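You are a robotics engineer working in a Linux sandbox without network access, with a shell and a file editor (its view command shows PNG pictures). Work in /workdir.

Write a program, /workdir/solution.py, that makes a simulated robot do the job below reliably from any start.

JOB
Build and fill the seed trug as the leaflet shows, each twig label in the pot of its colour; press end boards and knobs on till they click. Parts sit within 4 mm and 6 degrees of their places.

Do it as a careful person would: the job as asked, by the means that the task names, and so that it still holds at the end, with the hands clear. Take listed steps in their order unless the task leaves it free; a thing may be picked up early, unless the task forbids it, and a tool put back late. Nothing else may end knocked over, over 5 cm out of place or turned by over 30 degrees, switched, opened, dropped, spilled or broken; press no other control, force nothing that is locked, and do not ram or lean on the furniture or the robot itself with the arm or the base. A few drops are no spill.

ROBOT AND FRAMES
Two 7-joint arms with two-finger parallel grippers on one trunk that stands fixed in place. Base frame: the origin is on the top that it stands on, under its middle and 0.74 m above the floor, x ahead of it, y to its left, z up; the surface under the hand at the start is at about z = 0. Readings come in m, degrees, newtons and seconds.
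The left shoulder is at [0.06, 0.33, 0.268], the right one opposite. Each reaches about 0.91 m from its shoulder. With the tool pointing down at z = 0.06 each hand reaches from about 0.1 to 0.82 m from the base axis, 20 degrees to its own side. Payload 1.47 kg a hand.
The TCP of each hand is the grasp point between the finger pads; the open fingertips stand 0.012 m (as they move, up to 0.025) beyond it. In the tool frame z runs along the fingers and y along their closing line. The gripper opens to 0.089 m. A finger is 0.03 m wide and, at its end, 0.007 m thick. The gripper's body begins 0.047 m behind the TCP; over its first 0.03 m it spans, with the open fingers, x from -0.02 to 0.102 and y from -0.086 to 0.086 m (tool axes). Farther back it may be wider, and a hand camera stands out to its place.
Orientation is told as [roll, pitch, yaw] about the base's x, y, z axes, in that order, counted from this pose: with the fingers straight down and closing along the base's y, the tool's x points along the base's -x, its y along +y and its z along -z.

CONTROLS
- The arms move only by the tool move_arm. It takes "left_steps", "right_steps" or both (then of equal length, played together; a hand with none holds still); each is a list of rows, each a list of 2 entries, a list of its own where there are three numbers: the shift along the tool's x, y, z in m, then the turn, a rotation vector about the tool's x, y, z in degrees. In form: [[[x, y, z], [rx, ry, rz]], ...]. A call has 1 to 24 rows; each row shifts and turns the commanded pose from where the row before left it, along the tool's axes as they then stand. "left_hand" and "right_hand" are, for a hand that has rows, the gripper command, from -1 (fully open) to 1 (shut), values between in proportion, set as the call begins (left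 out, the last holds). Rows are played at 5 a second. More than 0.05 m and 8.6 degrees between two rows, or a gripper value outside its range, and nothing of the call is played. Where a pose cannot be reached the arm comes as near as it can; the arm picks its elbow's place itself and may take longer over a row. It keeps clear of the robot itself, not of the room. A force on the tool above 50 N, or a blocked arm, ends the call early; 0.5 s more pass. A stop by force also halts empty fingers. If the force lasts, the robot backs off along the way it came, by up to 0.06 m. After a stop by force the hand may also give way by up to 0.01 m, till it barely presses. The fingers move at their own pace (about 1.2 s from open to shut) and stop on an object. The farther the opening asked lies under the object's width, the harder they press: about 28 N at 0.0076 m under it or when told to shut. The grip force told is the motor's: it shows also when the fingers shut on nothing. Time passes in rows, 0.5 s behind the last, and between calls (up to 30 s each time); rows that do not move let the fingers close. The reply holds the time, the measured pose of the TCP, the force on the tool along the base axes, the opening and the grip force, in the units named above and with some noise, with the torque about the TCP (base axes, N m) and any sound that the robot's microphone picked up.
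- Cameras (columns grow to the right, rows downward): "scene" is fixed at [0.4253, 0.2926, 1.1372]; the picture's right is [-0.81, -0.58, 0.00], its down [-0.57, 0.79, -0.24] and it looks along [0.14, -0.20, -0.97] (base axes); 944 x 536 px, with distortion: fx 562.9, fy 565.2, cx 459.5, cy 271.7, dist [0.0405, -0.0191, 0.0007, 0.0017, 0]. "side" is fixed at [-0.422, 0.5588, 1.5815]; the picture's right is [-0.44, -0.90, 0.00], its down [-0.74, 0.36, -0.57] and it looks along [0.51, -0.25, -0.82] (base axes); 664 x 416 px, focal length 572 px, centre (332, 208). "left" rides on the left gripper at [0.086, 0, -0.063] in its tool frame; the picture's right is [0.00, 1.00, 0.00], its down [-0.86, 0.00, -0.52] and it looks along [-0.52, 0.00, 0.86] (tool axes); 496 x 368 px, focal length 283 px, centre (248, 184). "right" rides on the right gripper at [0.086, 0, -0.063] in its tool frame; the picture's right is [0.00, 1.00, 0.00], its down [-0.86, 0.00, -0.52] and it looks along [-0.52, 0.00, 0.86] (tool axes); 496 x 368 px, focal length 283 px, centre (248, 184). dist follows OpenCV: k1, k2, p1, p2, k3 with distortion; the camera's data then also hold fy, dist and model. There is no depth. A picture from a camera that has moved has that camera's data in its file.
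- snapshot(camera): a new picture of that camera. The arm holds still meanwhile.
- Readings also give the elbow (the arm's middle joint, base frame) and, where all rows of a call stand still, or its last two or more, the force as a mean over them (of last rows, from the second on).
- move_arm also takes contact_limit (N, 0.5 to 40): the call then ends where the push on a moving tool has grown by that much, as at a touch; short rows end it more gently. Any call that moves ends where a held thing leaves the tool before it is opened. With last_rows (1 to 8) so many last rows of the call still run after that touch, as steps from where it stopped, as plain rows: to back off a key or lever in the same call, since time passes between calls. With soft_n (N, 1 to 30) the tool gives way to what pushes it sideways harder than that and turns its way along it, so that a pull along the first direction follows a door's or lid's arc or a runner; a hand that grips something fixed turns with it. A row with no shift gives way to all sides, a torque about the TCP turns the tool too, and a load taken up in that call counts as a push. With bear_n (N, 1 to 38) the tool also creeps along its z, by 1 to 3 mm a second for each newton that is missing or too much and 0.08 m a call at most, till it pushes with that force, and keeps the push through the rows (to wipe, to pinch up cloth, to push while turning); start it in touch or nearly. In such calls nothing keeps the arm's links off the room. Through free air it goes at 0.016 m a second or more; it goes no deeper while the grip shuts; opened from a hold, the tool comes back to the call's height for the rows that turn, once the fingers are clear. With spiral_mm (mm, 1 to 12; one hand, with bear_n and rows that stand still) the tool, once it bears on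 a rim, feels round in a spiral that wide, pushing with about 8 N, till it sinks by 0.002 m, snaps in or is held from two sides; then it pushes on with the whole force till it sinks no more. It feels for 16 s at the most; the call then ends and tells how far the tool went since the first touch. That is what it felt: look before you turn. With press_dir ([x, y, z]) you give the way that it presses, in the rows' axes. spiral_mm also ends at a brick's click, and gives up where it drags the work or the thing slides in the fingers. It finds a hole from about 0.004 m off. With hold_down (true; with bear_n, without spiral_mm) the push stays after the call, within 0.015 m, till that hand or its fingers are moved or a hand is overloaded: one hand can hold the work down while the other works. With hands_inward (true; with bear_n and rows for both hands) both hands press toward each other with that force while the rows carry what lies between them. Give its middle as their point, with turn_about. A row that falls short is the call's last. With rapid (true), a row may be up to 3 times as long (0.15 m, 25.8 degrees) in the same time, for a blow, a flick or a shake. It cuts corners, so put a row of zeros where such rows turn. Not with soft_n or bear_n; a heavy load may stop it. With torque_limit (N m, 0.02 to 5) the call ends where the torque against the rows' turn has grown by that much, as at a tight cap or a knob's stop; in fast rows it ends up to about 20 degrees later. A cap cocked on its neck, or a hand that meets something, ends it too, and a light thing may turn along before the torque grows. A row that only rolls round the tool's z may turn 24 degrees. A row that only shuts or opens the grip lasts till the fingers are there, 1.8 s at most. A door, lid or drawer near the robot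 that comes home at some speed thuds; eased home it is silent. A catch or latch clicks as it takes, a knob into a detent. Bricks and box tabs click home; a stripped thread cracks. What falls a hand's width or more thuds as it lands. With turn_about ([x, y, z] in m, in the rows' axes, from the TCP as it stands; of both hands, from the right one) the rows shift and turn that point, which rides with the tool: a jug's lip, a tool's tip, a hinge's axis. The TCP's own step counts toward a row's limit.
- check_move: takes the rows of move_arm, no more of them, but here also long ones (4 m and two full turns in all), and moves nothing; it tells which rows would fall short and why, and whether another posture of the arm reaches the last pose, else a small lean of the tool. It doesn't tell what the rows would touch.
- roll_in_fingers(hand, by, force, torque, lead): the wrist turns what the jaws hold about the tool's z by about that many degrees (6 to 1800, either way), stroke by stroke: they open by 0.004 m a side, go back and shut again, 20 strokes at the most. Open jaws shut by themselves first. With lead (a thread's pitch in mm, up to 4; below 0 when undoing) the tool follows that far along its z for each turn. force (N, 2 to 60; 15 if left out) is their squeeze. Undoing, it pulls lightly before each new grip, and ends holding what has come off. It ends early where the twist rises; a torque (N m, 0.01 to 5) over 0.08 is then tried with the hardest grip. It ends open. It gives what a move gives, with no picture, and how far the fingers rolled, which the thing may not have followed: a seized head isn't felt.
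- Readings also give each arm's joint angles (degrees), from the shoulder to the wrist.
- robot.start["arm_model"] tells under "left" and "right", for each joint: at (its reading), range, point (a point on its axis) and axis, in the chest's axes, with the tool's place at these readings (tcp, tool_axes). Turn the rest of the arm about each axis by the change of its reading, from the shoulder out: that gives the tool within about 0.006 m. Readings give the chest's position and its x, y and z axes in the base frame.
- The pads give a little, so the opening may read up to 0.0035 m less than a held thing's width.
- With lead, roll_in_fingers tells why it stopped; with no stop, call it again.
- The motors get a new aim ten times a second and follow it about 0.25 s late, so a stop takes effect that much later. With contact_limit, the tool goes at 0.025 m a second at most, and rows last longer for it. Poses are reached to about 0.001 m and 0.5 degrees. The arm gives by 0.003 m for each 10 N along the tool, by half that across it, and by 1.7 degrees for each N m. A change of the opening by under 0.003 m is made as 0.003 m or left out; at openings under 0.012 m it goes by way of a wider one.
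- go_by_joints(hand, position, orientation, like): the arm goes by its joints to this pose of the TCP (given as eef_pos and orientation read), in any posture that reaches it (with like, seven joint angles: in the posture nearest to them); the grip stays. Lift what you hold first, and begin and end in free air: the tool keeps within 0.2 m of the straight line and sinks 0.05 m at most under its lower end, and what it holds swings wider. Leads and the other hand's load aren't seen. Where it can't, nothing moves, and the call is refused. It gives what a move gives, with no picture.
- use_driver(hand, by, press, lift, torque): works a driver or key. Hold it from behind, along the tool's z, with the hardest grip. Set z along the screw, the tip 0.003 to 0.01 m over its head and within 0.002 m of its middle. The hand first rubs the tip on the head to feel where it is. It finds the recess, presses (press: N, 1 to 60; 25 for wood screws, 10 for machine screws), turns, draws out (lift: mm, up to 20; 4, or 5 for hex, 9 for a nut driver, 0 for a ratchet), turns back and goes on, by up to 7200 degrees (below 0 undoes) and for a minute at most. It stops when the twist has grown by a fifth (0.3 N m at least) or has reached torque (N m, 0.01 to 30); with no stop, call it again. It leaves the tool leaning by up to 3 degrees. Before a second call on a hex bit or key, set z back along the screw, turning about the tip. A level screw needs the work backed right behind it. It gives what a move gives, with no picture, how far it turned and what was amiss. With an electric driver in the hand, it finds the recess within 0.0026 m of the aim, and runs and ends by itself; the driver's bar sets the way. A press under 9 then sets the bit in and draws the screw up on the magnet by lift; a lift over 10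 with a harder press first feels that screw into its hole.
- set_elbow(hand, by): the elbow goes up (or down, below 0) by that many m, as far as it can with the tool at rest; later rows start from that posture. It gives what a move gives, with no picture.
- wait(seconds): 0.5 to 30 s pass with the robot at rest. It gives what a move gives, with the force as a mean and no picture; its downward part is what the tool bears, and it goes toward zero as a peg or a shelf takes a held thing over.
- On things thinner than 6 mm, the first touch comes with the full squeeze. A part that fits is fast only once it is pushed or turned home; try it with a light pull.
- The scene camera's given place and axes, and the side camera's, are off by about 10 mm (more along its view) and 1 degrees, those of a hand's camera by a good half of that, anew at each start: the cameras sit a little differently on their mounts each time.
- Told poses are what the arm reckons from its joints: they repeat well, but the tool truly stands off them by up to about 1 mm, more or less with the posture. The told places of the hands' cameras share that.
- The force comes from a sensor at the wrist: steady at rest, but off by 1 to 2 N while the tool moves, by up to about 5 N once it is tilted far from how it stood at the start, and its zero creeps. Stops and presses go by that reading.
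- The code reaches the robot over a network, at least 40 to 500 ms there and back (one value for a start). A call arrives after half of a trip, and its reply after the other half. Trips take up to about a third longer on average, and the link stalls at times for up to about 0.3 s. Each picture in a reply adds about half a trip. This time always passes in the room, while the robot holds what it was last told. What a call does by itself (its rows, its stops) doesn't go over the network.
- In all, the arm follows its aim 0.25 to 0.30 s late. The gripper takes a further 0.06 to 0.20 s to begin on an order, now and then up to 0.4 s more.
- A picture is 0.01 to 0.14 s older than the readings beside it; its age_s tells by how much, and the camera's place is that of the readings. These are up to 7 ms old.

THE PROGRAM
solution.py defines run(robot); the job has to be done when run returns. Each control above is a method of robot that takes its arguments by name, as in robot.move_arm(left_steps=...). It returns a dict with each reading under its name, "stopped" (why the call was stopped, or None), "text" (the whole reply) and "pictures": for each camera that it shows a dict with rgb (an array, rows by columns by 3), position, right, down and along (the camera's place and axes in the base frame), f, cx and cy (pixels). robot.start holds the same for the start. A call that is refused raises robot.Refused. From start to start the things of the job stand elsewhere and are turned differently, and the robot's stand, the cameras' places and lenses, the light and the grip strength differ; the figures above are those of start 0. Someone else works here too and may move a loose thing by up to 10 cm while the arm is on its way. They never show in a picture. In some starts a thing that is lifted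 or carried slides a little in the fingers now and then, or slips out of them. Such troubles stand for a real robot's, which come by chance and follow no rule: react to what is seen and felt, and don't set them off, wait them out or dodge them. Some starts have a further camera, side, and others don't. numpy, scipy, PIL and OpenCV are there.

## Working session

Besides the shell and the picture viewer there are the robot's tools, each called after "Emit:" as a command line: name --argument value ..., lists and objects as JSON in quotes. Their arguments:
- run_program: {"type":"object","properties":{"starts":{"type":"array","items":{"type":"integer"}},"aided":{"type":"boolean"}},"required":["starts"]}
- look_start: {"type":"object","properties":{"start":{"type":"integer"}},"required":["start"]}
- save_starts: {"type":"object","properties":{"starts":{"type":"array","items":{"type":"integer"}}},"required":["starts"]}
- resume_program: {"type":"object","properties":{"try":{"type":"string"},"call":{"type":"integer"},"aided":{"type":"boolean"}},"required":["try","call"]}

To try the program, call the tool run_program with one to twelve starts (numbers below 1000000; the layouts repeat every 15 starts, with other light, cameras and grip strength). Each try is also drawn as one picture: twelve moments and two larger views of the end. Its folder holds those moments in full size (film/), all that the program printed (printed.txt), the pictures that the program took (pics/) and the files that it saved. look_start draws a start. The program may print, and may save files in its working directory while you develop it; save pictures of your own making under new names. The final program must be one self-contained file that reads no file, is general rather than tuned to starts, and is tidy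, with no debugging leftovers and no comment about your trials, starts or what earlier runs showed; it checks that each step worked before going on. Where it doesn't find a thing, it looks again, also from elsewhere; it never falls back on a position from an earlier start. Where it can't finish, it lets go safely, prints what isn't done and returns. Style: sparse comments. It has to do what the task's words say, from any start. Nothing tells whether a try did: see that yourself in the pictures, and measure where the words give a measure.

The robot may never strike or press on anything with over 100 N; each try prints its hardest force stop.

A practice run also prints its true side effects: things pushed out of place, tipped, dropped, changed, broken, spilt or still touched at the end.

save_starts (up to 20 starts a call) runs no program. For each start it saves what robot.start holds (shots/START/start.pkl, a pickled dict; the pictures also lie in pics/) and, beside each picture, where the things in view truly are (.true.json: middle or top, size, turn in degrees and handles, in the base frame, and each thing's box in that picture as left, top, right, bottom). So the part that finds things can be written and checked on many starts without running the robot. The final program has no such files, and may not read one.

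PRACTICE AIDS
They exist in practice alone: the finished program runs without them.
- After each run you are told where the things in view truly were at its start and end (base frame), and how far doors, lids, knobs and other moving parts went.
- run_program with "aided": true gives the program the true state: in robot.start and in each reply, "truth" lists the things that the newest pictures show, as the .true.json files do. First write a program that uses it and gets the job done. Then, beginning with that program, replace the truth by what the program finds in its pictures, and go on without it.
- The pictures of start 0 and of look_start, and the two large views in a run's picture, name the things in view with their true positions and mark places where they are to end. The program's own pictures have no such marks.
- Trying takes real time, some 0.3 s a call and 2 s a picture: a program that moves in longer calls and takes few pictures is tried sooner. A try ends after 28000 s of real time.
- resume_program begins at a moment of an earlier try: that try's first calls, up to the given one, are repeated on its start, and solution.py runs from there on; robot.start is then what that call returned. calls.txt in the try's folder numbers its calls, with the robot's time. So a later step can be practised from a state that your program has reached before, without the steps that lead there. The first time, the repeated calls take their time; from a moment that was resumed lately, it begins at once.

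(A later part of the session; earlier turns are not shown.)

```bash
cd /workdir && cat src/50_hand.py
```

```text
# ---------------------------------------------------------------- moving

STILL = [[0.0, 0.0, 0.0], [0.0, 0.0, 0.0]]
ROW_SHIFT, ROW_TURN = 0.04, 8.0
SLIDING = np.array([1, 0, 1, 0, 1, 0])
LEVERS = np.array([1.0, 1.0, 0.7, 0.8, 0.4, 0.5, 0.25])


class Barred(Trouble):
    """An arm cannot get to where it was sent."""


def eased(rows):
    """Fractions along a stretch that would take this many rows at full speed, with a soft start and end."""
    steps = np.arange(int(np.ceil(rows + 1.2)))
    speed = np.minimum(1, (np.minimum(steps, steps[::-1]) + 0.6) / 1.8)
    return np.cumsum(speed) / speed.sum()


def straight(start, goal, step):
    way = untwist(inverse(start) @ goal)
    rows = max(apart(start, goal) / step, angle_between(start, goal) / ROW_TURN * ROW_SHIFT / 2 / step)
    return [start @ twist(way * part) for part in eased(rows)]


def gaps_at(boxes, poses, obstacles, most):
    """For each pose, the gap between the boxes there and the obstacles."""
    return boxes.at(poses).gaps(obstacles, most).reshape(-1, len(boxes)).min(1)


def room(boxes, poses, obstacles, most=0.05):
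    """The same, with the table as a further obstacle."""
    return np.minimum(gaps_at(boxes, poses, obstacles, most), boxes.at(poses).bottom().reshape(-1, len(boxes)).min(1))


class Hand:
    """One arm with its gripper and camera."""

    def __init__(self, bench, name):
        self.bench, self.name, self.camera = bench, name, Camera()
        self.arm = Arm(bench.state["arm_model"][name], bench.state["chest position"])
        self.held, self.grasp, self.grip, self.held_width = None, None, None, 0.0
        self.way_out, self.failed = None, []
        side = np.sign(self.arm.shoulder[1])
        self.aloft = np.array([self.arm.sign * side * 75.0, -25, 0, 111, 0, 94, 0])
        self.parked = np.array([self.arm.sign * side * 75.0, -6, 0, 114, 0, 82, 0])

    def reading(self, key):
        return np.array(self.bench.state[f"{self.name}_{key}"], float)

    @property
    def other(self):
        return next(hand for hand in self.bench.hands if hand is not self)

    @property
    def pose(self):
        pose = shift(*self.reading("eef_pos"))
        pose[:3, :3] = Rotation.from_euler("xyz", self.reading("orientation"), degrees=True).as_matrix()
        return pose @ FINGERS_DOWN

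    @property
    def joints(self):
        return self.reading("joint angles")

    @property
    def opening(self):
        return float(self.reading("grip_width"))

    def body(self, joints=None):
        pose = self.pose if joints is None else self.arm.tool(joints)
        links = self.arm.links(self.joints if joints is None else joints)
        return join([*links, self.arm.column, hand_boxes(self.opening).at(pose)])

    def body_to_stay(self):
        """Its body where it stands if it holds something, else where it would wait."""
        return self.body(None if self.held else self.parked)

    def tool_boxes(self):
        boxes = hand_boxes(self.opening)
        if self.held:
            sunk = inverse(self.pose) @ raised(self.held.pose, -0.02)
            boxes += self.held.shape.boxes.at([self.grip, sunk])
        return boxes

    def take(self, thing, grasp):
        thing.rest_on(None)
        self.held, self.grasp, self.held_width = thing, grasp, self.opening
        self.grip = inverse(self.pose) @ thing.pose @ grasp.entry @ inverse(grasp.pose)
        self.square_grip()

    def grip_slack(self):
        """How far the held part may sit off its grip; the turn of a small one is too hard to see."""
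        size = np.ptp(self.held.shape.edges["point"], axis=0).max()
        return GRIPPED * [1, 1, 1, 1, min(size / 0.06, 1) ** 2, 1]

    def grasp_as_held(self):
        grasp = copy.copy(self.grasp)
        grasp.pose = inverse(self.grip)
        return grasp

    def square_grip(self):
        """The flat pads leave a part only a slide along them and a turn about their closing line."""
        self.grip = twist(untwist(self.grip @ self.grasp.pose) * SLIDING) @ inverse(self.grasp.pose)
        self.held.move(self.pose @ self.grip)

    def oddness(self, poses):
        """How many samples of its outline have to speak for each of these poses of the held part, to be believed."""
        pads = self.pose @ shift(z=0.012)
        changes = poses @ inverse(self.pose @ self.grip) @ pads - pads
        aside, drop = np.linalg.norm(changes[:, :2, 3], axis=1), abs(changes[:, 2, 3])
        return 800 * aside + 150 * drop + 25 * np.linalg.norm(changes[:, :3, 0], axis=1)

    def likely_slides(self, views, samples):
        """The poses to which the held part may have slid in the fingers that fit the views best."""
        pads = self.pose @ shift(z=0.012)
        down = unit(-UP @ pads[:3, :3] * [1, 0, 1])
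        moves = np.array([[*(down * drop + np.cross(down, [0, aside, 0])), 0, np.radians(angle), 0]
                          for drop in np.arange(-0.009, 0.042, 0.0015) for aside in (0, -0.003, 0.003, -0.007, 0.007)
                          for angle in (0, -3, 3, -6, 6, -10, 10, *range(-45, -10, 5), *range(15, 50, 5))])
        poses = pads @ twist(moves) @ inverse(pads) @ self.pose @ self.grip
        masks = {view: view.free_of(view.body) for view in views}
        scores = samples * outline_scores(masks, self.held.whole(), poses, 400) - self.oddness(poses)
        chosen = []
        for k in np.argsort(-scores)[:200]:
            if all(abs((moves[k] - moves[other]) / GRIPPED).max() > 0.9 for other in chosen):
                chosen.append(k)
        return poses[chosen[:3]]

    def sight_load(self, views):
        """Measures in the views how the part sits in the fingers."""
        thing, things = self.held, self.bench.things

        def fitted(pose):
            thing.move(pose)
            fit(views, {thing: self.grip_slack()}, things, (6, 4, 2.5, 1.5), axes={thing: self.pose})
            return thing.pose, *support(views, [thing], things)

        self.square_grip()
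        tries = [fitted(thing.pose)]
        samples = max(tries[0][2], 15)
        if tries[0][1] < 0.9:
            tries += [fitted(pose) for pose in self.likely_slides(views, samples)]
        poses, shares, _ = map(np.array, zip(*tries))
        thing.move(poses[np.argmax(samples * shares - self.oddness(poses))])
        self.grip = inverse(self.pose) @ thing.pose

    def call(self, method, **arguments):
        try:
            self.bench.state = getattr(self.bench.robot, method)(**arguments)
        except self.bench.robot.Refused as refusal:
            raise Barred(f"the {self.name} arm refused a move: {refusal}") from None
        self.bench.clicks += "snap" in self.bench.state["text"]
        for hand in self.bench.hands:
            hand.mind_load(hand is self and "left the tool" in (self.bench.state["stopped"] or ""))
        return self.bench.state["stopped"]

    def mind_load(self, gone):
        if self.held:
            self.held.move(self.pose @ self.grip)
            if gone or self.opening < self.held_width - 0.004:
                thing, self.held = self.held, None
                self.bench.lose(thing)
                raise Trouble(f"the {thing} slipped out of the {self.name} hand")

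    def play(self, rows, opening=None, **options):
        if opening is not None:
            options[f"{self.name}_hand"] = float(np.clip(1 - 2 * opening / FULL_OPENING, -1, 1))
        return self.call("move_arm", **{f"{self.name}_steps": rows}, **options)

    def rows_through(self, poses):
        steps = [untwist(inverse(a) @ b) for a, b in zip([self.pose, *poses], poses)]
        return [[step[:3].tolist(), np.degrees(step[3:]).tolist()] for step in steps]

    def follow(self, poses, **options):
        """Leads the tool through the poses; returns why it stopped early, if it did."""
        for part in np.array_split(poses, -(-len(poses) // 22)):
            stopped = self.play(self.rows_through(part) + [STILL] * 2, **options)
            if stopped:
                return stopped
        return None

    def glide(self, goal, step=0.015, **options):
        return self.follow(straight(self.pose, goal, step), **options)

    def is_at(self, goal, within=0.003):
        return apart(self.pose, goal) < within and angle_between(self.pose, goal) < within * 600

    def arrive(self, goal, within=0.002):
        """Takes up what is left of the way to the goal."""
        for _ in range(2):
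            if self.is_at(goal, within) or not self.is_at(goal, 0.025) or self.glide(goal, contact_limit=4):
                break
        if not self.is_at(goal):
            raise Barred(f"the {self.name} arm fell short")

    def bear(self, force, spiral=0):
        """Presses straight down with this force, giving way sideways or else feeling round in a spiral."""
        self.play([STILL] * 8, bear_n=force, press_dir=(-UP @ self.pose[:3, :3]).tolist(),
                  **({"spiral_mm": spiral} if spiral else {"soft_n": 1.5}))

    def set_opening(self, opening):
        if abs(opening - self.opening) > 0.002:
            self.play([STILL], opening)

    def arm_room(self, postures, obstacles, most=0.05):
        count = len(postures)
        gaps = [np.minimum(link.gaps(obstacles, most), link.bottom()).reshape(count, -1).min(1)
                for link in self.arm.links(postures)[1:]]
        return np.min(gaps, 0)

    def robot_room(self, postures, tool, other):
        """The gap between this arm with its tool and the rest of the robot, at each posture."""
        own = gaps_at(tool, self.arm.tool(postures), MAST + other + self.arm.column, 0.06)
        return np.minimum(own, self.arm_room(postures, MAST + other, 0.06) + 0.01)

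    def lifted(self, near, free):
        """Free ways up from this posture, drawn aside where need be, and back along the tool."""
        pose = self.arm.tool(near)[0]
        outward = unit((pose[:3, 3] - self.arm.shoulder) * [1, 1, 0])
        asides = [outward * pull for pull in (0, -0.03, -0.07, -0.12, -0.2, -0.3, 0.05, 0.12)]
        asides += [apply(turn("z", yaw), outward * 0.09) for yaw in (150, 210, 110, 250, 60, 300)]
        groups = [[shift(*(aside + UP * height)) @ pose for aside in asides] for height in (0.04, 0.09, 0.16, 0.24, 0.34)]
        groups += [[pose @ shift(z=-back)] for back in (0.08, 0.16) if lean_of(pose) < 165]
        ways = [[near]]
        for joints, fine in map(self.arm.solve, groups):
            further = (way + [posture] for posture in joints[fine & (abs(joints[:, 6] - near[6]) < 90)]
                       for way in (ways[0], ways[-1]) if free(way[-1], posture))
            ways.extend(itertools.islice(further, 1))
        return ways

    def between(self, start, goal):
        """Postures close together on the joints' direct way."""
        poses = self.arm.tool(np.linspace(start, goal, 7))
        pace = max(apart(a, b) + angle_between(a, b) / 400 for a, b in zip(poses, poses[1:]))
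        return np.linspace(start, goal, 3 + int(6 * pace / 0.02))

    def ways(self, start, goal, free):
        """Lists of postures to go by, from the most direct to ever wider detours."""
        yield [start, goal]
        ups, downs = self.lifted(start, free), self.lifted(goal, free)
        pairs = [(ups[i], downs[j]) for i, j in sorted(itertools.product(range(len(ups)), range(len(downs))), key=sum)]
        for up, down in pairs:
            yield up + down[::-1]
        for up, down in pairs:
            yield up + [np.r_[way[-1][0], self.aloft[1:6], way[-1][6]] for way in (up, down)] + down[::-1]

    def explore(self, start, goal, clear):
        """Grows a tree of random moves from either end till the two meet; returns the way, or None."""
        def grow(tree, toward):
            path = min(tree, key=lambda path: np.linalg.norm((path[-1] - toward) * LEVERS))
            postures = self.between(path[-1], toward)
            count = np.logical_and.accumulate(clear(postures)).sum()
            if count == len(postures) or count > 3:
                tree.append(path + [toward if count == len(postures) else postures[count * 2 // 3]])
                return tree[-1]
            return path

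        trees = [[start]], [[goal]]
        for turn_of in range(500):
            own, other = trees[turn_of % 2], trees[1 - turn_of % 2]
            toward = own[CHANCE.integers(len(own))][-1] + CHANCE.normal(size=7) * CHANCE.choice([3, 8, 20]) / LEVERS
            if CHANCE.random() < 0.3:
                toward[:6] = self.aloft[:6] + CHANCE.normal(size=6) * [50, 10, 0, 10, 20, 20]
            toward[2] *= 0.2
            joints, fine = self.arm.solve(self.arm.tool(toward))
            if fine[0] and abs(joints[0] - toward).max() < 60:
                path = grow(own, joints[0])
                back = grow(other, path[-1])
                if back[-1] is path[-1]:
                    return (path + back[-2::-1])[::-1 if turn_of % 2 else 1]
        return None

    def route(self, goal, thorough):
        """Postures to go by on a free way to the goal posture, or None."""
        start = self.joints
        tool, obstacles, other = self.tool_boxes(), self.bench.obstacles(self.held), self.other.body()
        ends = self.arm.tool([start, goal])

        def gaps(postures):
            poses = self.arm.tool(postures)
            return np.array([room(tool, poses, Boxes(), 1.0), room(tool, poses, obstacles),
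                             self.arm_room(postures, obstacles), self.robot_room(postures, tool, other)])

        at_ends, verdicts = gaps(np.array([start, goal])), {}

        def clear(postures, berth):
            """The gaps asked for grow from what there is at either end."""
            poses = self.arm.tool(postures)
            away = (np.linalg.norm(poses[:, None, :3, 3] - ends[:, :3, 3], axis=2)
                    + 0.06 * np.linalg.norm(poses[:, None, :3, :3] - ends[:, :3, :3], axis=(2, 3)))
            grown = at_ends[:, None] - 0.004 + np.multiply.outer([0.3, 0.15, 0.07, 0.07], (away - 0.04).clip(0))
            return (gaps(postures) > np.minimum(grown.min(2), [[0.07], [berth], [berth], [min(berth, 0.025)]])).all(0)

        def free(a, b, berth):
            key = (frozenset((a.tobytes(), b.tobytes())), berth)
            if key not in verdicts:
                verdicts[key] = clear(self.between(a, b), berth).all()
            return verdicts[key]

        usual, least = self.bench.berth, self.bench.berth * 0.6
        for berth, tries in ((0.045, 20), (usual, None), (least, None if thorough else 0)):
            ways = self.ways(start, goal, functools.partial(free, berth=min(berth, usual)))
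            for way in itertools.islice(ways, tries):
                legs = list(zip(way, way[1:]))
                if all(free(*leg, berth) for leg in (legs[-1], *legs[:-1])):
                    return way[1:]
        path = self.explore(start, goal, functools.partial(clear, berth=least)) if thorough else None
        if not path:
            return None
        way = [0]
        while way[-1] < len(path) - 1:
            here = way[-1]
            further = (k for k in range(len(path) - 1, here + 1, -1) if free(path[here], path[k], least))
            way.append(next(further, here + 1))
        return [path[k] for k in way[1:]]

    def repose(self, joints):
        """Goes to a posture by the joints, which keeps the elbow up."""
        pose = self.arm.tool(joints)[0] @ inverse(FINGERS_DOWN)
        return self.call("go_by_joints", hand=self.name, position=pose[:3, 3].tolist(), like=joints.tolist(),
                         orientation=Rotation.from_matrix(pose[:3, :3]).as_euler("xyz", degrees=True).tolist())

    def swing(self, goal):
        """Takes the joints' direct way to a posture, in stretches that are nearly straight."""
        postures = self.between(self.joints, goal)
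        poses = self.arm.tool(postures)
        points = poses[:, :3, 3]
        bulge = np.linalg.norm(np.cross(points - points[0], unit(points[-1] - points[0])), axis=1).max()
        if bulge > 0.13 or points[:, 2].min() < points[[0, -1], 2].min() - 0.03:
            self.swing(postures.mean(0))
            self.swing(goal)
        elif abs(goal - self.joints).max() > 12 or not self.is_at(poses[-1]):
            try:
                stopped = self.repose(goal)
            except Barred:
                stopped = self.follow(poses[1:])
            if stopped:
                raise Trouble(f"the {self.name} arm was stopped on its way: {stopped}")

    def go(self, joints, make_room=True, thorough=True):
        """Goes to a posture by a free way; the other arm makes room if it has to."""
        self.withdraw()
        other = self.other
        movable = make_room and not other.held and not other.is_parked()
        blocked = movable and self.robot_room(joints[None], self.tool_boxes(), other.body())[0] < 0.02
        way = None if blocked else self.route(joints, thorough and not movable)
        if way is None and movable:
            try:
                other.go(other.parked, False)
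            except Barred:
                self.go(self.parked, False)
                other.go(other.parked, False)
            way = self.route(joints, thorough)
        if way is None:
            raise Barred(f"no free way for the {self.name} arm")
        for posture in way:
            self.swing(posture)

    def travel(self, goal, thorough=True):
        joints, fine = self.arm.solve(goal)
        if not fine[0]:
            raise Barred(f"out of the {self.name} arm's reach")
        try:
            self.go(joints[0], thorough=thorough)
            self.arrive(goal)
        except Trouble as trouble:
            if thorough or not isinstance(trouble, Barred):
                self.failed.append(joints[0])
            raise

    def dislike(self, joints):
        """A cost for postures like those that did not work out."""
        return sum(3.0 * ramp(abs(joints - failed).max(-1), span, 0) for failed in self.failed for span in (4, 6, 30))

    def approach(self, stand):
        """Goes to above a stand, and notes the height at which the hand is in the clear there."""
        self.travel(stand.above)
        self.way_out = stand.above[2, 3]

    def withdraw(self):
        """Rises straight out of the spot where the hand has worked."""
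        rise = 0.0 if self.way_out is None else self.way_out - self.pose[2, 3]
        if rise > 0.003 and self.glide(raised(self.pose, rise), 0.01):
            raise Trouble(f"the {self.name} hand is caught")
        self.way_out = None

    def is_parked(self):
        return self.is_at(self.arm.tool(self.parked)[0], 0.02)

    def park(self):
        if not self.is_parked():
            self.go(self.parked)
```

```bash
cd /workdir && cat src/60_bench.py src/70_grips.py
```

```text
# ---------------------------------------------------------------- knowing where things are

NEEDED = {FLOOR: 1, LEAFLET: 1, PLATE: 1, END_RACK: 1, SLAT_RACK: 1, HANDLE: 1, HOLDER: 1, POT: 6, KNOB: 2}
TALL = {LEAFLET: 265, END_RACK: 155, HOLDER: 95}


def nearest_turn(pose, shape, like):
    """Of the poses at which the shape looks the same, the one turned least from `like`."""
    rest = pose[:3, :3].T @ like[:3, :3]
    yaw = np.degrees(np.arctan2(rest[1, 0] - rest[0, 1], rest[0, 0] + rest[1, 1]))
    return pose @ turn("z", shape.repeat * round(yaw / shape.repeat) if shape.repeat else yaw)


def camera_poses(target, distances, heights):
    """Tool poses from all round that have the target a little above the middle of the hand camera's picture."""
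    return np.array([flat(*target, bearing) @ turn("y", 270 - height) @ turn("z", roll)
                     @ shift(z=-distance) @ turn("x", -9) @ inverse(LENS)
                     for bearing in range(0, 360, 15) for height in heights for roll in (90, -90)
                     for distance in distances])


class Bench:
    """The table with all that is on it, the cameras and the hands."""

    def __init__(self, robot):
        self.robot, self.state = robot, robot.start
        self.hands = [Hand(self, name) for name in HANDS]
        self.scene = Camera()
        self.things, self.lost = [], []
        self.berth, self.clicks = 0.045, 0

    def all_of(self, shape):
        return [thing for thing in self.things if thing.shape is shape]

    def taken(self, *but):
        return join([thing.boxes() for thing in self.things if thing not in but])

    def obstacles(self, *but):
        """The room that things take, and all the room that one not yet found might take."""
        heights = [TALL.get(shape, 50) for shape in self.missing()]
        heights += [max(50, thing.whole().boxes.corners()[..., 2].max() / MM) for thing in self.lost]
        return self.taken(*but) + WALLS + (block(*np.ravel(TABLE) / MM, 0, max(heights)) if heights else Boxes())

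    def body(self):
        return join([MAST, *[hand.body() for hand in self.hands]])

    def picture(self, hand=None):
        name = hand.name if hand else "scene"
        picture = self.robot.snapshot(camera=name)["pictures"][name]
        if not hand:
            return View(picture, self.scene, self.body().grown(0.01))
        return View(picture, hand.camera, join([MAST, hand.arm.column, hand.other.body(),
                                                finger_boxes(hand.opening).at(hand.pose)]).grown(1.2 * MM))

    def viewpoints(self, hand, points, distances, heights, merit, others, but):
        """Tool poses from which the hand's camera sees the points, as (merit, hand, pose), the best first."""
        poses = camera_poses((points.min(0) + points.max(0)) / 2, distances, heights)
        poses = np.concatenate([poses, [hand.pose]])
        joints, fine = hand.arm.solve(poses)
        tool, obstacles = hand.tool_boxes(), self.obstacles(hand.held)
        fine &= joints[:, 3] > 45
        fine[fine] = room(tool, poses[fine], obstacles) >= self.berth
        poses, joints = poses[fine], joints[fine]
        if not len(poses):
            return []
        elbow_room = hand.robot_room(joints, tool, others)
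        fine = (hand.arm_room(joints, obstacles) >= self.berth) & (elbow_room > 0.035)
        lenses = poses @ LENS
        seen = (points - lenses[:, None, :3, 3]) @ lenses[:, :3, :3]
        across, down = seen[..., 0] / seen[..., 2], seen[..., 1] / seen[..., 2]
        framed = (seen[..., 2] > 0.05) & (abs(across) < 0.8) & (down > -0.58) & (down < 0.55)
        framed &= (down < 0.12) | (abs(across) < 0.33)
        worth = framed * (0.2 / np.maximum(seen[..., 2], 0.15)) ** 0.5
        way = abs(joints - hand.joints).max(1)
        bonus = merit(lenses) * (1 - way / 1200) * np.where(way < 25, 1.1, 1.0) * (0.7 + 5 * elbow_room)
        bonus /= 1 + hand.dislike(joints)
        hiding = solids([thing for thing in self.things if thing not in but]) + others + MAST
        likely = [k for k in np.argsort(-worth.mean(1) * bonus) if fine[k]][:150]
        scores = {k: (worth[k] * ~hiding.hide(lenses[k, :3, 3], points)).mean() * bonus[k] for k in likely}
        chosen = []
        for k in sorted(scores, key=lambda k: -scores[k]):
            if scores[k] > 0.02 and all(abs(joints[k] - joints[other]).max() > 35 for other in chosen):
                chosen.append(k)
        return [(scores[k], hand, poses[k]) for k in chosen[:5]]

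    def go_to_look(self, viewpoints):
        """Brings a hand to the best of the viewpoints that it can get to; returns that hand, or None."""
        viewpoints = sorted(viewpoints, key=lambda viewpoint: -viewpoint[0])
        for k, (_, hand, pose) in enumerate(viewpoints + viewpoints[:2]):
            with contextlib.suppress(Barred):
                hand.withdraw()
                hand.set_opening(FULL_OPENING)
                hand.travel(pose, thorough=k >= len(viewpoints))
                return hand
        return None

    def look_at(self, points, distances=(0.24, 0.32, 0.42), heights=(45, 60, 75), merit=lambda lenses: 1.0,
                hands=None, but=()):
        """A picture of the points by the free hand that sees them best."""
        hand = self.go_to_look([
            viewpoint for hand in hands or self.hands if not hand.held
            for viewpoint in self.viewpoints(hand, points, distances, heights, merit, hand.other.body_to_stay(), but)])
        if not hand:
            raise Barred("no place to look from")
        return self.picture(hand)

    def sweep(self, order):
        """Pictures of one patch of the table after another, from above and then from lower down."""
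        patch = grid((-0.12, 0.13), (-0.12, 0.13), 0.04) + 0.02 * UP
        for heights in ((65, 80, 90), (40, 55)):
            for points in sorted((centre + patch for centre in grid((0.15, 0.9), (-0.25, 0.26), 0.24)), key=order):
                with contextlib.suppress(Barred):
                    yield self.look_at(points, (0.3, 0.38, 0.48), heights)

    def place_by_sight(self, thing, views, slack=RESTING):
        """Fits a thing and its load to the views: True if they bear it out, False if not, None if it hardly shows."""
        before = thing.pose
        if support(views, thing.with_load(), self.things)[1] < 12:
            return None
        fit(views, {thing: slack}, self.things, (6, 4, 2.5, 1.5))
        if support(views, thing.with_load(), self.things)[0] > 0.5:
            return True
        thing.move(before)
        return False

    def find_again(self, thing, views, near=True):
        """Searches the views for a thing that no longer stands where it did."""
        before = thing.pose
        covered = self.taken(*thing.with_load())
        rest = turn("z", -yaw_of(before)) @ shift(*-before[:2, 3]) @ before
        for view in views:
            pose, score = view.find(thing.whole(), rest, covered, before[:3, 3] if near else None)
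            if score > 0.5:
                thing.move(nearest_turn(pose, thing.shape, before))
                if self.place_by_sight(thing, views):
                    return True
                thing.move(before)
        return False

    def notice(self, views):
        """Brings what is believed up to date with the views; returns the things that they bear out."""
        seen = []
        for thing in self.things:
            if not thing.carrier and all(hand.held is not thing for hand in self.hands):
                before, distance = thing.pose, min(apart(view.pose, thing.pose) for view in views)
                there = self.place_by_sight(thing, views, NUDGED)
                if there or (there is False and self.find_again(thing, views)):
                    seen += thing.with_load()
                    if distance > thing.seen_from + 0.05 and apart(before, thing.pose) < 0.005:
                        thing.move(before)
                    else:
                        thing.seen_from = distance
        for thing in seen:
            if thing.shape in PAINTED:
                thing.tints += [tint for view in views for tint in view.tint(thing, solids(self.things, thing))]
        return seen

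    def take_stock(self, view, shapes=NEEDED):
        """Adds the things that are still missing and show in the view."""
        for shape in shapes:
            while shape in self.missing():
                rest = shift(z=PLATE_STAND if shape is PLATE else 0)
                thing = Thing(shape, rest)
                for part, place in STOCK.get(shape, []):
                    Thing(part, place, thing)
                pose, score = view.find(thing.whole(), rest, self.taken().grown(2 * MM))
                if score < (0.72 if shape.radius < 0.05 or shape is HANDLE else 0.5):
                    break
                thing.move(pose)
                self.things += thing.with_load()

    def missing(self):
        return [shape for shape, count in NEEDED.items() if len(self.all_of(shape)) < count]

    def forget(self, thing):
        self.things = [other for other in self.things if other not in thing.with_load()]

    def lose(self, thing):
        thing.rest_on(None)
        self.forget(thing)
        self.lost.append(thing)

    def free_seats(self, shape):
        return [(rack, seat) for rack in self.things for part, seat in STOCK.get(rack.shape, [])
                if part is shape and all(apart(rack.pose @ seat, thing.pose) > 0.015 for thing in rack.load)]

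    def spot(self, thing, view, around, seats):
        """The likeliest poses for a lost thing in the view, as (score, pose, carrier)."""
        shape, covered = thing.whole(), self.taken()
        found = [(*view.find(shape, rest, covered, around)[::-1], None) for rest in RESTS.get(thing.shape, [np.eye(4)])]
        mask = view.free_of(view.body)
        for carrier, seat in self.free_seats(thing.shape) + seats:
            hits, count = view.outline(shape, (carrier.pose @ seat)[None], mask, 400)
            found.append((hits[0] / (count[0] + 1) + 0.2, carrier.pose @ seat, carrier))
        return sorted((one for one in found if one[0] > 0.45), key=lambda one: -one[0])

    def bears_out(self, thing, view):
        """Takes a second picture from another side; True if both show the thing about where it is believed to be."""
        def aside(lenses):
            return 0.3 + ramp(unit(lenses[:, :3, 3] - heart) @ unit(view.eye - heart), 0.97, 0.75)

        heart = apply(thing.pose, thing.shape.heart)
        fit([view], {thing: RESTING}, self.things, (6, 4, 2.5))
        if support([view], thing.with_load(), self.things)[0] < 0.45:
            return False
        views = [view, self.look_at(outline_points(thing), (0.2, 0.26, 0.34), merit=aside, but=thing.with_load())]
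        fit(views, {thing: SETTLED}, self.things, (8, 6, 4, 2.5, 1.5))
        return all(support([one], thing.with_load(), self.things)[0] > 0.5 for one in views)

    def locate(self, thing, seats):
        """Searches for a lost thing in every way in which it can lie, first round where it was last."""
        before = thing.pose
        last = apply(before, thing.shape.heart) * [1, 1, 0]

        def looks():
            for heights in ((75, 90), (50, 65)):
                with contextlib.suppress(Barred):
                    patch = last + grid((-0.1, 0.11), (-0.1, 0.11), 0.04) + 0.02 * UP
                    yield self.look_at(patch, (0.26, 0.32, 0.4), heights), last
            for view in self.sweep(lambda points: np.linalg.norm(points.mean(0) - last)):
                yield view, None

        for view, around in looks():
            self.notice([view])
            for _, pose, carrier in self.spot(thing, view, around, seats)[:2]:
                thing.move(nearest_turn(pose, thing.shape, before))
                self.things += thing.with_load()
                self.lost.remove(thing)
                found = False
                try:
                    found = self.bears_out(thing, view)
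                finally:
                    if not found:
                        thing.move(before)
                        self.lose(thing)
                if found:
                    return thing.rest_on(carrier)
        raise Trouble(f"the {thing} was not found")

    def make_sure_of(self, shape):
        """Finds a large thing anew with a hand's camera, first where it is believed to be."""
        guesses = self.all_of(shape)
        for guess in guesses:
            self.forget(guess)

        def looks():
            for guess in guesses:
                front = guess.pose[:3, :3] @ (LEAFLET_FACE[:3, 2] if shape is LEAFLET else UP)
                with contextlib.suppress(Barred):
                    yield self.look_at(outline_points(guess), (0.38, 0.46, 0.54), (45, 60, 75),
                                       lambda lenses: ramp(-lenses[:, :3, 2] @ front, 0.4, 0.9))
            yield from self.sweep(lambda points: abs(points[:, 0].mean() - 0.5))

        for view in looks():
            self.take_stock(view, [shape])
            if self.all_of(shape):
                return
        raise Trouble(f"the {shape.name} was not found")

    def register(self, view, anchor):
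        """Nudges a view whose camera is not yet set right till the anchor shows where it is believed to be."""
        def spread(some, scale):
            return some @ twist(CHANCE.normal(size=(len(some), 6)) * MOUNTING * scale / 2)

        sharp = anchor.whole()
        sharp.edges["depth"][::2] /= 3
        turned = np.array([anchor.pose @ turn("z", yaw) for yaw in range(-6, 7, 3)])
        shifts = np.concatenate([grid((-0.06, 0.06), (-0.06, 0.06), 0.007) + z * UP for z in np.linspace(-0.04, 0.04, 9)])
        seen = Thing(anchor.shape, best_pose({view: view.free_of(view.body)}, sharp, turned, shifts, spread)[0])
        fit([view], {seen: 2 * MOUNTING}, [seen], (8, 6, 4, 3, 2))
        view.nudge = view.nudge @ inverse(view.pose) @ anchor.pose @ inverse(seen.pose) @ view.pose
        return support([view], [anchor], [anchor])[0] > 0.6

    def calibrate(self, overview):
        """Sets the cameras right on their mounts by looking at the floor from several sides."""
        floor = self.all_of(FLOOR)[0]
        views = []
        for hand in self.hands:
            own = []

            def novelty(lenses):
                likeness = [np.einsum("nij,ij->n", lenses[:, :3, :3], view.told[:3, :3]) for view in own]
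                return 3.2 - np.max(likeness, 0).clip(0.3) if own else 1.0

            for _ in range(3):
                own.append(self.look_at(outline_points(floor), (0.27, 0.34, 0.42), (50, 65, 80), novelty, [hand], [floor]))
            views += own
        views = [view for view in [*views, overview] if self.register(view, floor)]
        cameras = [hand.camera for hand in self.hands]
        fit(views, {floor: RESTING * 2}, [floor], (2, 6, 4, 3, 2, 1.5), cameras + [self.scene])
        good = [view for view in views if support([view], [floor], [floor])[0] > 0.6
                and abs(untwist(view.nudge) / POSTURE).max() < 5]
        return views if all(sum(view.camera is camera for view in good) == 3 for camera in cameras) else None

    def adjust(self, views):
        """Refines the cameras' mounts and all places together."""
        fit(views, {thing: RESTING for thing in self.things if not thing.carrier}, self.things, (6, 6, 4, 3, 2, 1.5),
            [hand.camera for hand in self.hands] + [self.scene])

    def survey(self):
        """Finds every part, first in the scene camera's picture and then with the hands' cameras."""
        for hand in self.hands:
            hand.glide(raised(hand.pose, max(0.4 - hand.pose[2, 3], 0.01)), 0.03)
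            hand.repose(hand.aloft)
            hand.repose(hand.parked)
        overview = self.picture()
        self.take_stock(overview)
        self.make_sure_of(LEAFLET)
        for attempt in range(3):
            if attempt or not self.all_of(FLOOR):
                self.make_sure_of(FLOOR)
            views = self.calibrate(overview)
            if views:
                break
            for hand in self.hands:
                hand.park()
            overview = self.picture()
        else:
            raise Trouble("the cameras could not be set right on the floor")
        self.things = self.all_of(FLOOR) + self.all_of(LEAFLET)
        for view in reversed(views):
            self.take_stock(view)
        self.adjust(views)
        self.berth = 0.02
        seen = [thing for view in views[:-1] for thing in self.notice([view])]

        def well_seen(points):
            hiding = solids(self.things)
            return np.any([view.frames(points, 15) & ~(hiding + view.body).hide(view.eye, points) for view in views], 0)

        sweep = self.sweep(lambda points: well_seen(points).mean())
        for _ in range(50):
            unseen = [thing for thing in self.things if thing not in seen or (thing.shape in PAINTED and not thing.tints)]
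            if unseen:
                thing = unseen[0].carrier or unseen[0]
                view = self.look_at(outline_points(*thing.with_load()), but=thing.with_load())
                seen += self.notice([view])
                if thing not in seen:
                    self.forget(thing)
            elif self.missing():
                view = next(sweep, None)
                if not view:
                    break
                seen += self.notice([view])
            else:
                self.adjust(views)
                return self.name_colours()
            self.take_stock(view)
            views.append(view)
        raise Trouble("not found: " + ", ".join(shape.name for shape in self.missing()))

    def name_colours(self):
        for shape in PAINTED:
            things = self.all_of(shape)
            tints = [np.average([t[1:] for t in thing.tints], 0, [t[0] for t in thing.tints]) for thing in things]
            misses = np.linalg.norm(np.array(tints)[:, None] - list(PAINTS.values()), axis=2)
            for k, paint in zip(*linear_sum_assignment(misses ** 2)):
                things[k].colour = list(PAINTS)[paint]


def outline_points(*things):
    return np.concatenate([apply(thing.pose, thing.shape.edges["point"][:90 // len(things)]) for thing in things])


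# ---------------------------------------------------------------- choosing a grip

HEIGHTS = np.array([0, 0.008, 0.02, 0.035, 0.05, 0.07, 0.095, 0.125, 0.16, 0.2, 0.25])
TILTS = (0, 10, -10, 20, -20, 30, -30, 40, -40, 50, -50, 60, -60)


class Grasp:
    """A way to hold a part: the tool's pose in the part's frame, and the openings (given in mm) round it.

    With a lean the tool comes a little askew, and the part rights itself between the pads as they shut.
    """

    def __init__(self, point, pad, width, tilt, cost=0.0, yaw=0.0, spare=16.0, lean=0.0):
        self.width, self.wide, self.loose = width * MM, (width + spare) * MM, (width + 9) * MM
        tips = flat(*np.multiply(point, MM), yaw) @ FINGERS_DOWN @ turn("y", tilt) @ shift(z=pad * MM)
        back = shift(z=-tip_reach(self.width))
        self.pose = tips @ back
        self.entry = raised(tips, (self.wide / 2 + 0.002) * abs(np.sin(np.radians(lean)))) @ turn("x", lean) @ back
        self.cost = cost + abs(tilt) / 20 + abs(lean) / 2


def off_table(height, pad, tilt):
    return max(height, 1.8 + pad * np.cos(np.radians(tilt)) + 15.3 * abs(np.sin(np.radians(tilt))))


def from_the_side(z, height, width, yaw=0.0, spare=16.0):
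    """Grasps for a part that lies on its side with its axis this high, to be stood up with a level tool."""
    return [Grasp((0, 0, z), min(6, height - 1.5 - 15.3 * np.sin(np.radians(slant))), width, side * (90 - slant),
                  slant / 8, yaw, spare) for slant in (0, 10, 18) for side in (1, -1)]


PLATE_WEBS = ((0, 0, 0, 29, 0), (66, 0, 0, 29, 1.5), (-66, 0, 0, 29, 1.5),
              *[(x, y, 90, 25, 1.5) for x in (33, -33) for y in (35, -35)])
PLATE_DIPS = (*[(tilt, z, 0) for tilt in (0, 8, 15, 20) for z in (-4, -1.5)], (30, 0.4, 5.5), (40, 2.6, 9.3),
              (0, 1, 0), (10, 3.6, 0), (20, 6.1, 5), (30, 8.6, 7))
GRASPS = {
    END: [Grasp((0, 0, z), 10, 10, tilt, (z - 87) / 20) for z in (87, 93, 99) for tilt in TILTS[:9]]
    + from_the_side(130, 5, 8, 90),
    SLAT: [Grasp((x, 0, 34 - pad), pad, 8, tilt, abs(x) / 30 + (9 - pad) / 2)
           for x in range(-96, 97, 12) for pad in (9, 5) for tilt in TILTS[:9] if not tilt or not x % 24],
    PLATE: [Grasp(apply(flat(x, y, z, yaw), (-lead * side, 0, 0)), 0, width, tilt * side, cost + (z + 4) / 3, yaw, 34)
            for x, y, yaw, width, cost in PLATE_WEBS for tilt, z, lead in PLATE_DIPS for side in {1, -1 if tilt else 1}],
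    HANDLE: [Grasp((x, 0, off_table(0, 5, tilt)), 5, 22, tilt, abs(x) / 30, spare=20 - abs(lean) * 0.7, lean=lean)
             for x in (0, 25, -25, 50, -50, 75, -75, 95, -95) for tilt in TILTS[:9]
             for lean in (0, 7, -7, 11, -11, 15, -15) if abs(tilt) < 15 or not lean],
    POT: [Grasp((0, 0, 43), 6, 46.5, tilt) for tilt in TILTS],
    LABEL: [Grasp((0, 0, 78), 9, 9, tilt, spare=15) for tilt in TILTS] + from_the_side(69, 4.5, 9),
    KNOB: [Grasp((0, 0, off_table(10, 6, tilt)), 6, 19.5, tilt, spare=20) for tilt in TILTS]
    + from_the_side(18, 9.7, 19.5),
}
PUSHES = {shape: [Grasp((0, 0, top), 0, 0, tilt, spare=0) for tilt in (0, 7, -7, 14, -14, 21, -21)]
          for shape, top in ((END, 136), (KNOB, 22))}
GRASPS = {shape: sorted(grasps, key=lambda grasp: grasp.cost) for shape, grasps in GRASPS.items()}
RISE = {END: 0.095, SLAT: 0.07, PLATE: 0.07, HANDLE: 0.05, POT: 0.07, LABEL: 0.07, KNOB: 0.05}


class Stand:
    """A tool pose at which a part is taken or left, with the pose straight above it from which the tool comes."""

    def __init__(self, part, tool, above, joints, cost):
        self.part, self.tool, self.above, self.joints, self.cost = part, tool, above, joints, cost
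        self.rise = above[2, 3] - tool[2, 3]


class Access:
    """The stands from which the hands can take a thing at a pose, or leave it there."""

    def __init__(self, thing, pose, obstacles, taking=False, grace=0.0):
        self.thing, self.shape, self.taking, self.grace = thing, thing.shape, taking, grace
        self.obstacles = obstacles.grown(-grace)
        self.poses = np.array([pose @ turn("z", yaw) for yaw in range(0, 360, thing.shape.repeat or 4)])
        self.stands = functools.cache(lambda hand, grasp: list(self.search(hand, grasp)))

    def open_to(self, hands):
        return any(self.stands(hand, grasp) for grasp in GRASPS[self.shape] for hand in hands)

    def search(self, hand, grasp):
        entry, opening = (grasp.entry, grasp.wide) if self.taking else (grasp.pose, grasp.loose)
        opened, carried = hand_boxes(opening), self.shape.boxes.at(inverse(entry))
        fingers, other = opened + finger_boxes(grasp.width), hand.other.body(hand.other.parked).grown(-self.grace)
        poses = self.poses[room(fingers, self.poses @ entry, Boxes()) > 0.0005 - self.grace]
        poses = poses[gaps_at(fingers, poses @ entry, self.obstacles, 0.002) > 0.0012]
        if len(poses):
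            joints, fine = hand.arm.solve(poses @ entry)
            poses = poses[fine & (hand.robot_room(joints, opened, other) > 0.008)]
        for pose in poses[::len(poses) // 20 + 1]:
            column = np.array([raised(pose @ entry, height) for height in HEIGHTS])
            gap = gaps_at(fingers, column, self.obstacles, 0.015)
            joints, fine = hand.arm.solve(column)
            elbow_room = np.minimum(hand.robot_room(joints, opened, other), hand.arm_room(joints, self.obstacles))
            fine &= (gap > 0.0012) & (elbow_room > 0.008) & (abs(joints[:, 6] - joints[0, 6]) < 90)
            clear = np.minimum(gap, room(carried, column, self.obstacles, 0.015)).clip(None, 0.012)
            clear *= (HEIGHTS >= RISE[self.shape]) & np.logical_and.accumulate(fine)
            top = clear.argmax()
            if clear[top] > 0.006:
                tight = (3 * ramp(gap[:top + 1].min(), 0.007, 0.001) + 2 * ramp(clear[top], 0.012, 0.006)
                         + 3 * ramp(elbow_room[:top + 1].min(), 0.025, 0.008))
                strain = ramp(joints[:top + 1, 3].min(), 60, 25) + 0.5 * ramp(abs(joints[0, 6]), 130, 170)
                yield Stand(pose, column[0], column[top], joints[0], tight + strain + hand.dislike(joints[top]))


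class Plan:
    def __init__(self, thing, hand, grasp, take, leave):
        self.thing, self.hand, self.grasp, self.take = thing, hand, grasp, take
        turning = abs(take.joints - leave.joints).max() + abs(take.joints - hand.joints).max()
        self.cost = grasp.cost + take.cost + leave.cost + turning / 400


def cheapest(options):
    return min(filter(None, options), key=lambda option: option.cost, default=None)


def best_plan(hands, source, target):
    """The best hand and grasp to bring a thing from one pose to another, or None."""
    best = None
    for grasp in GRASPS[source.shape]:
        if best and grasp.cost > best.cost - 0.4:
            break
        best = cheapest([best] + [Plan(source.thing, hand, grasp, take, leave) for hand in hands
                                  for take in source.stands(hand, grasp) for leave in target.stands(hand, grasp)])
    return best
```

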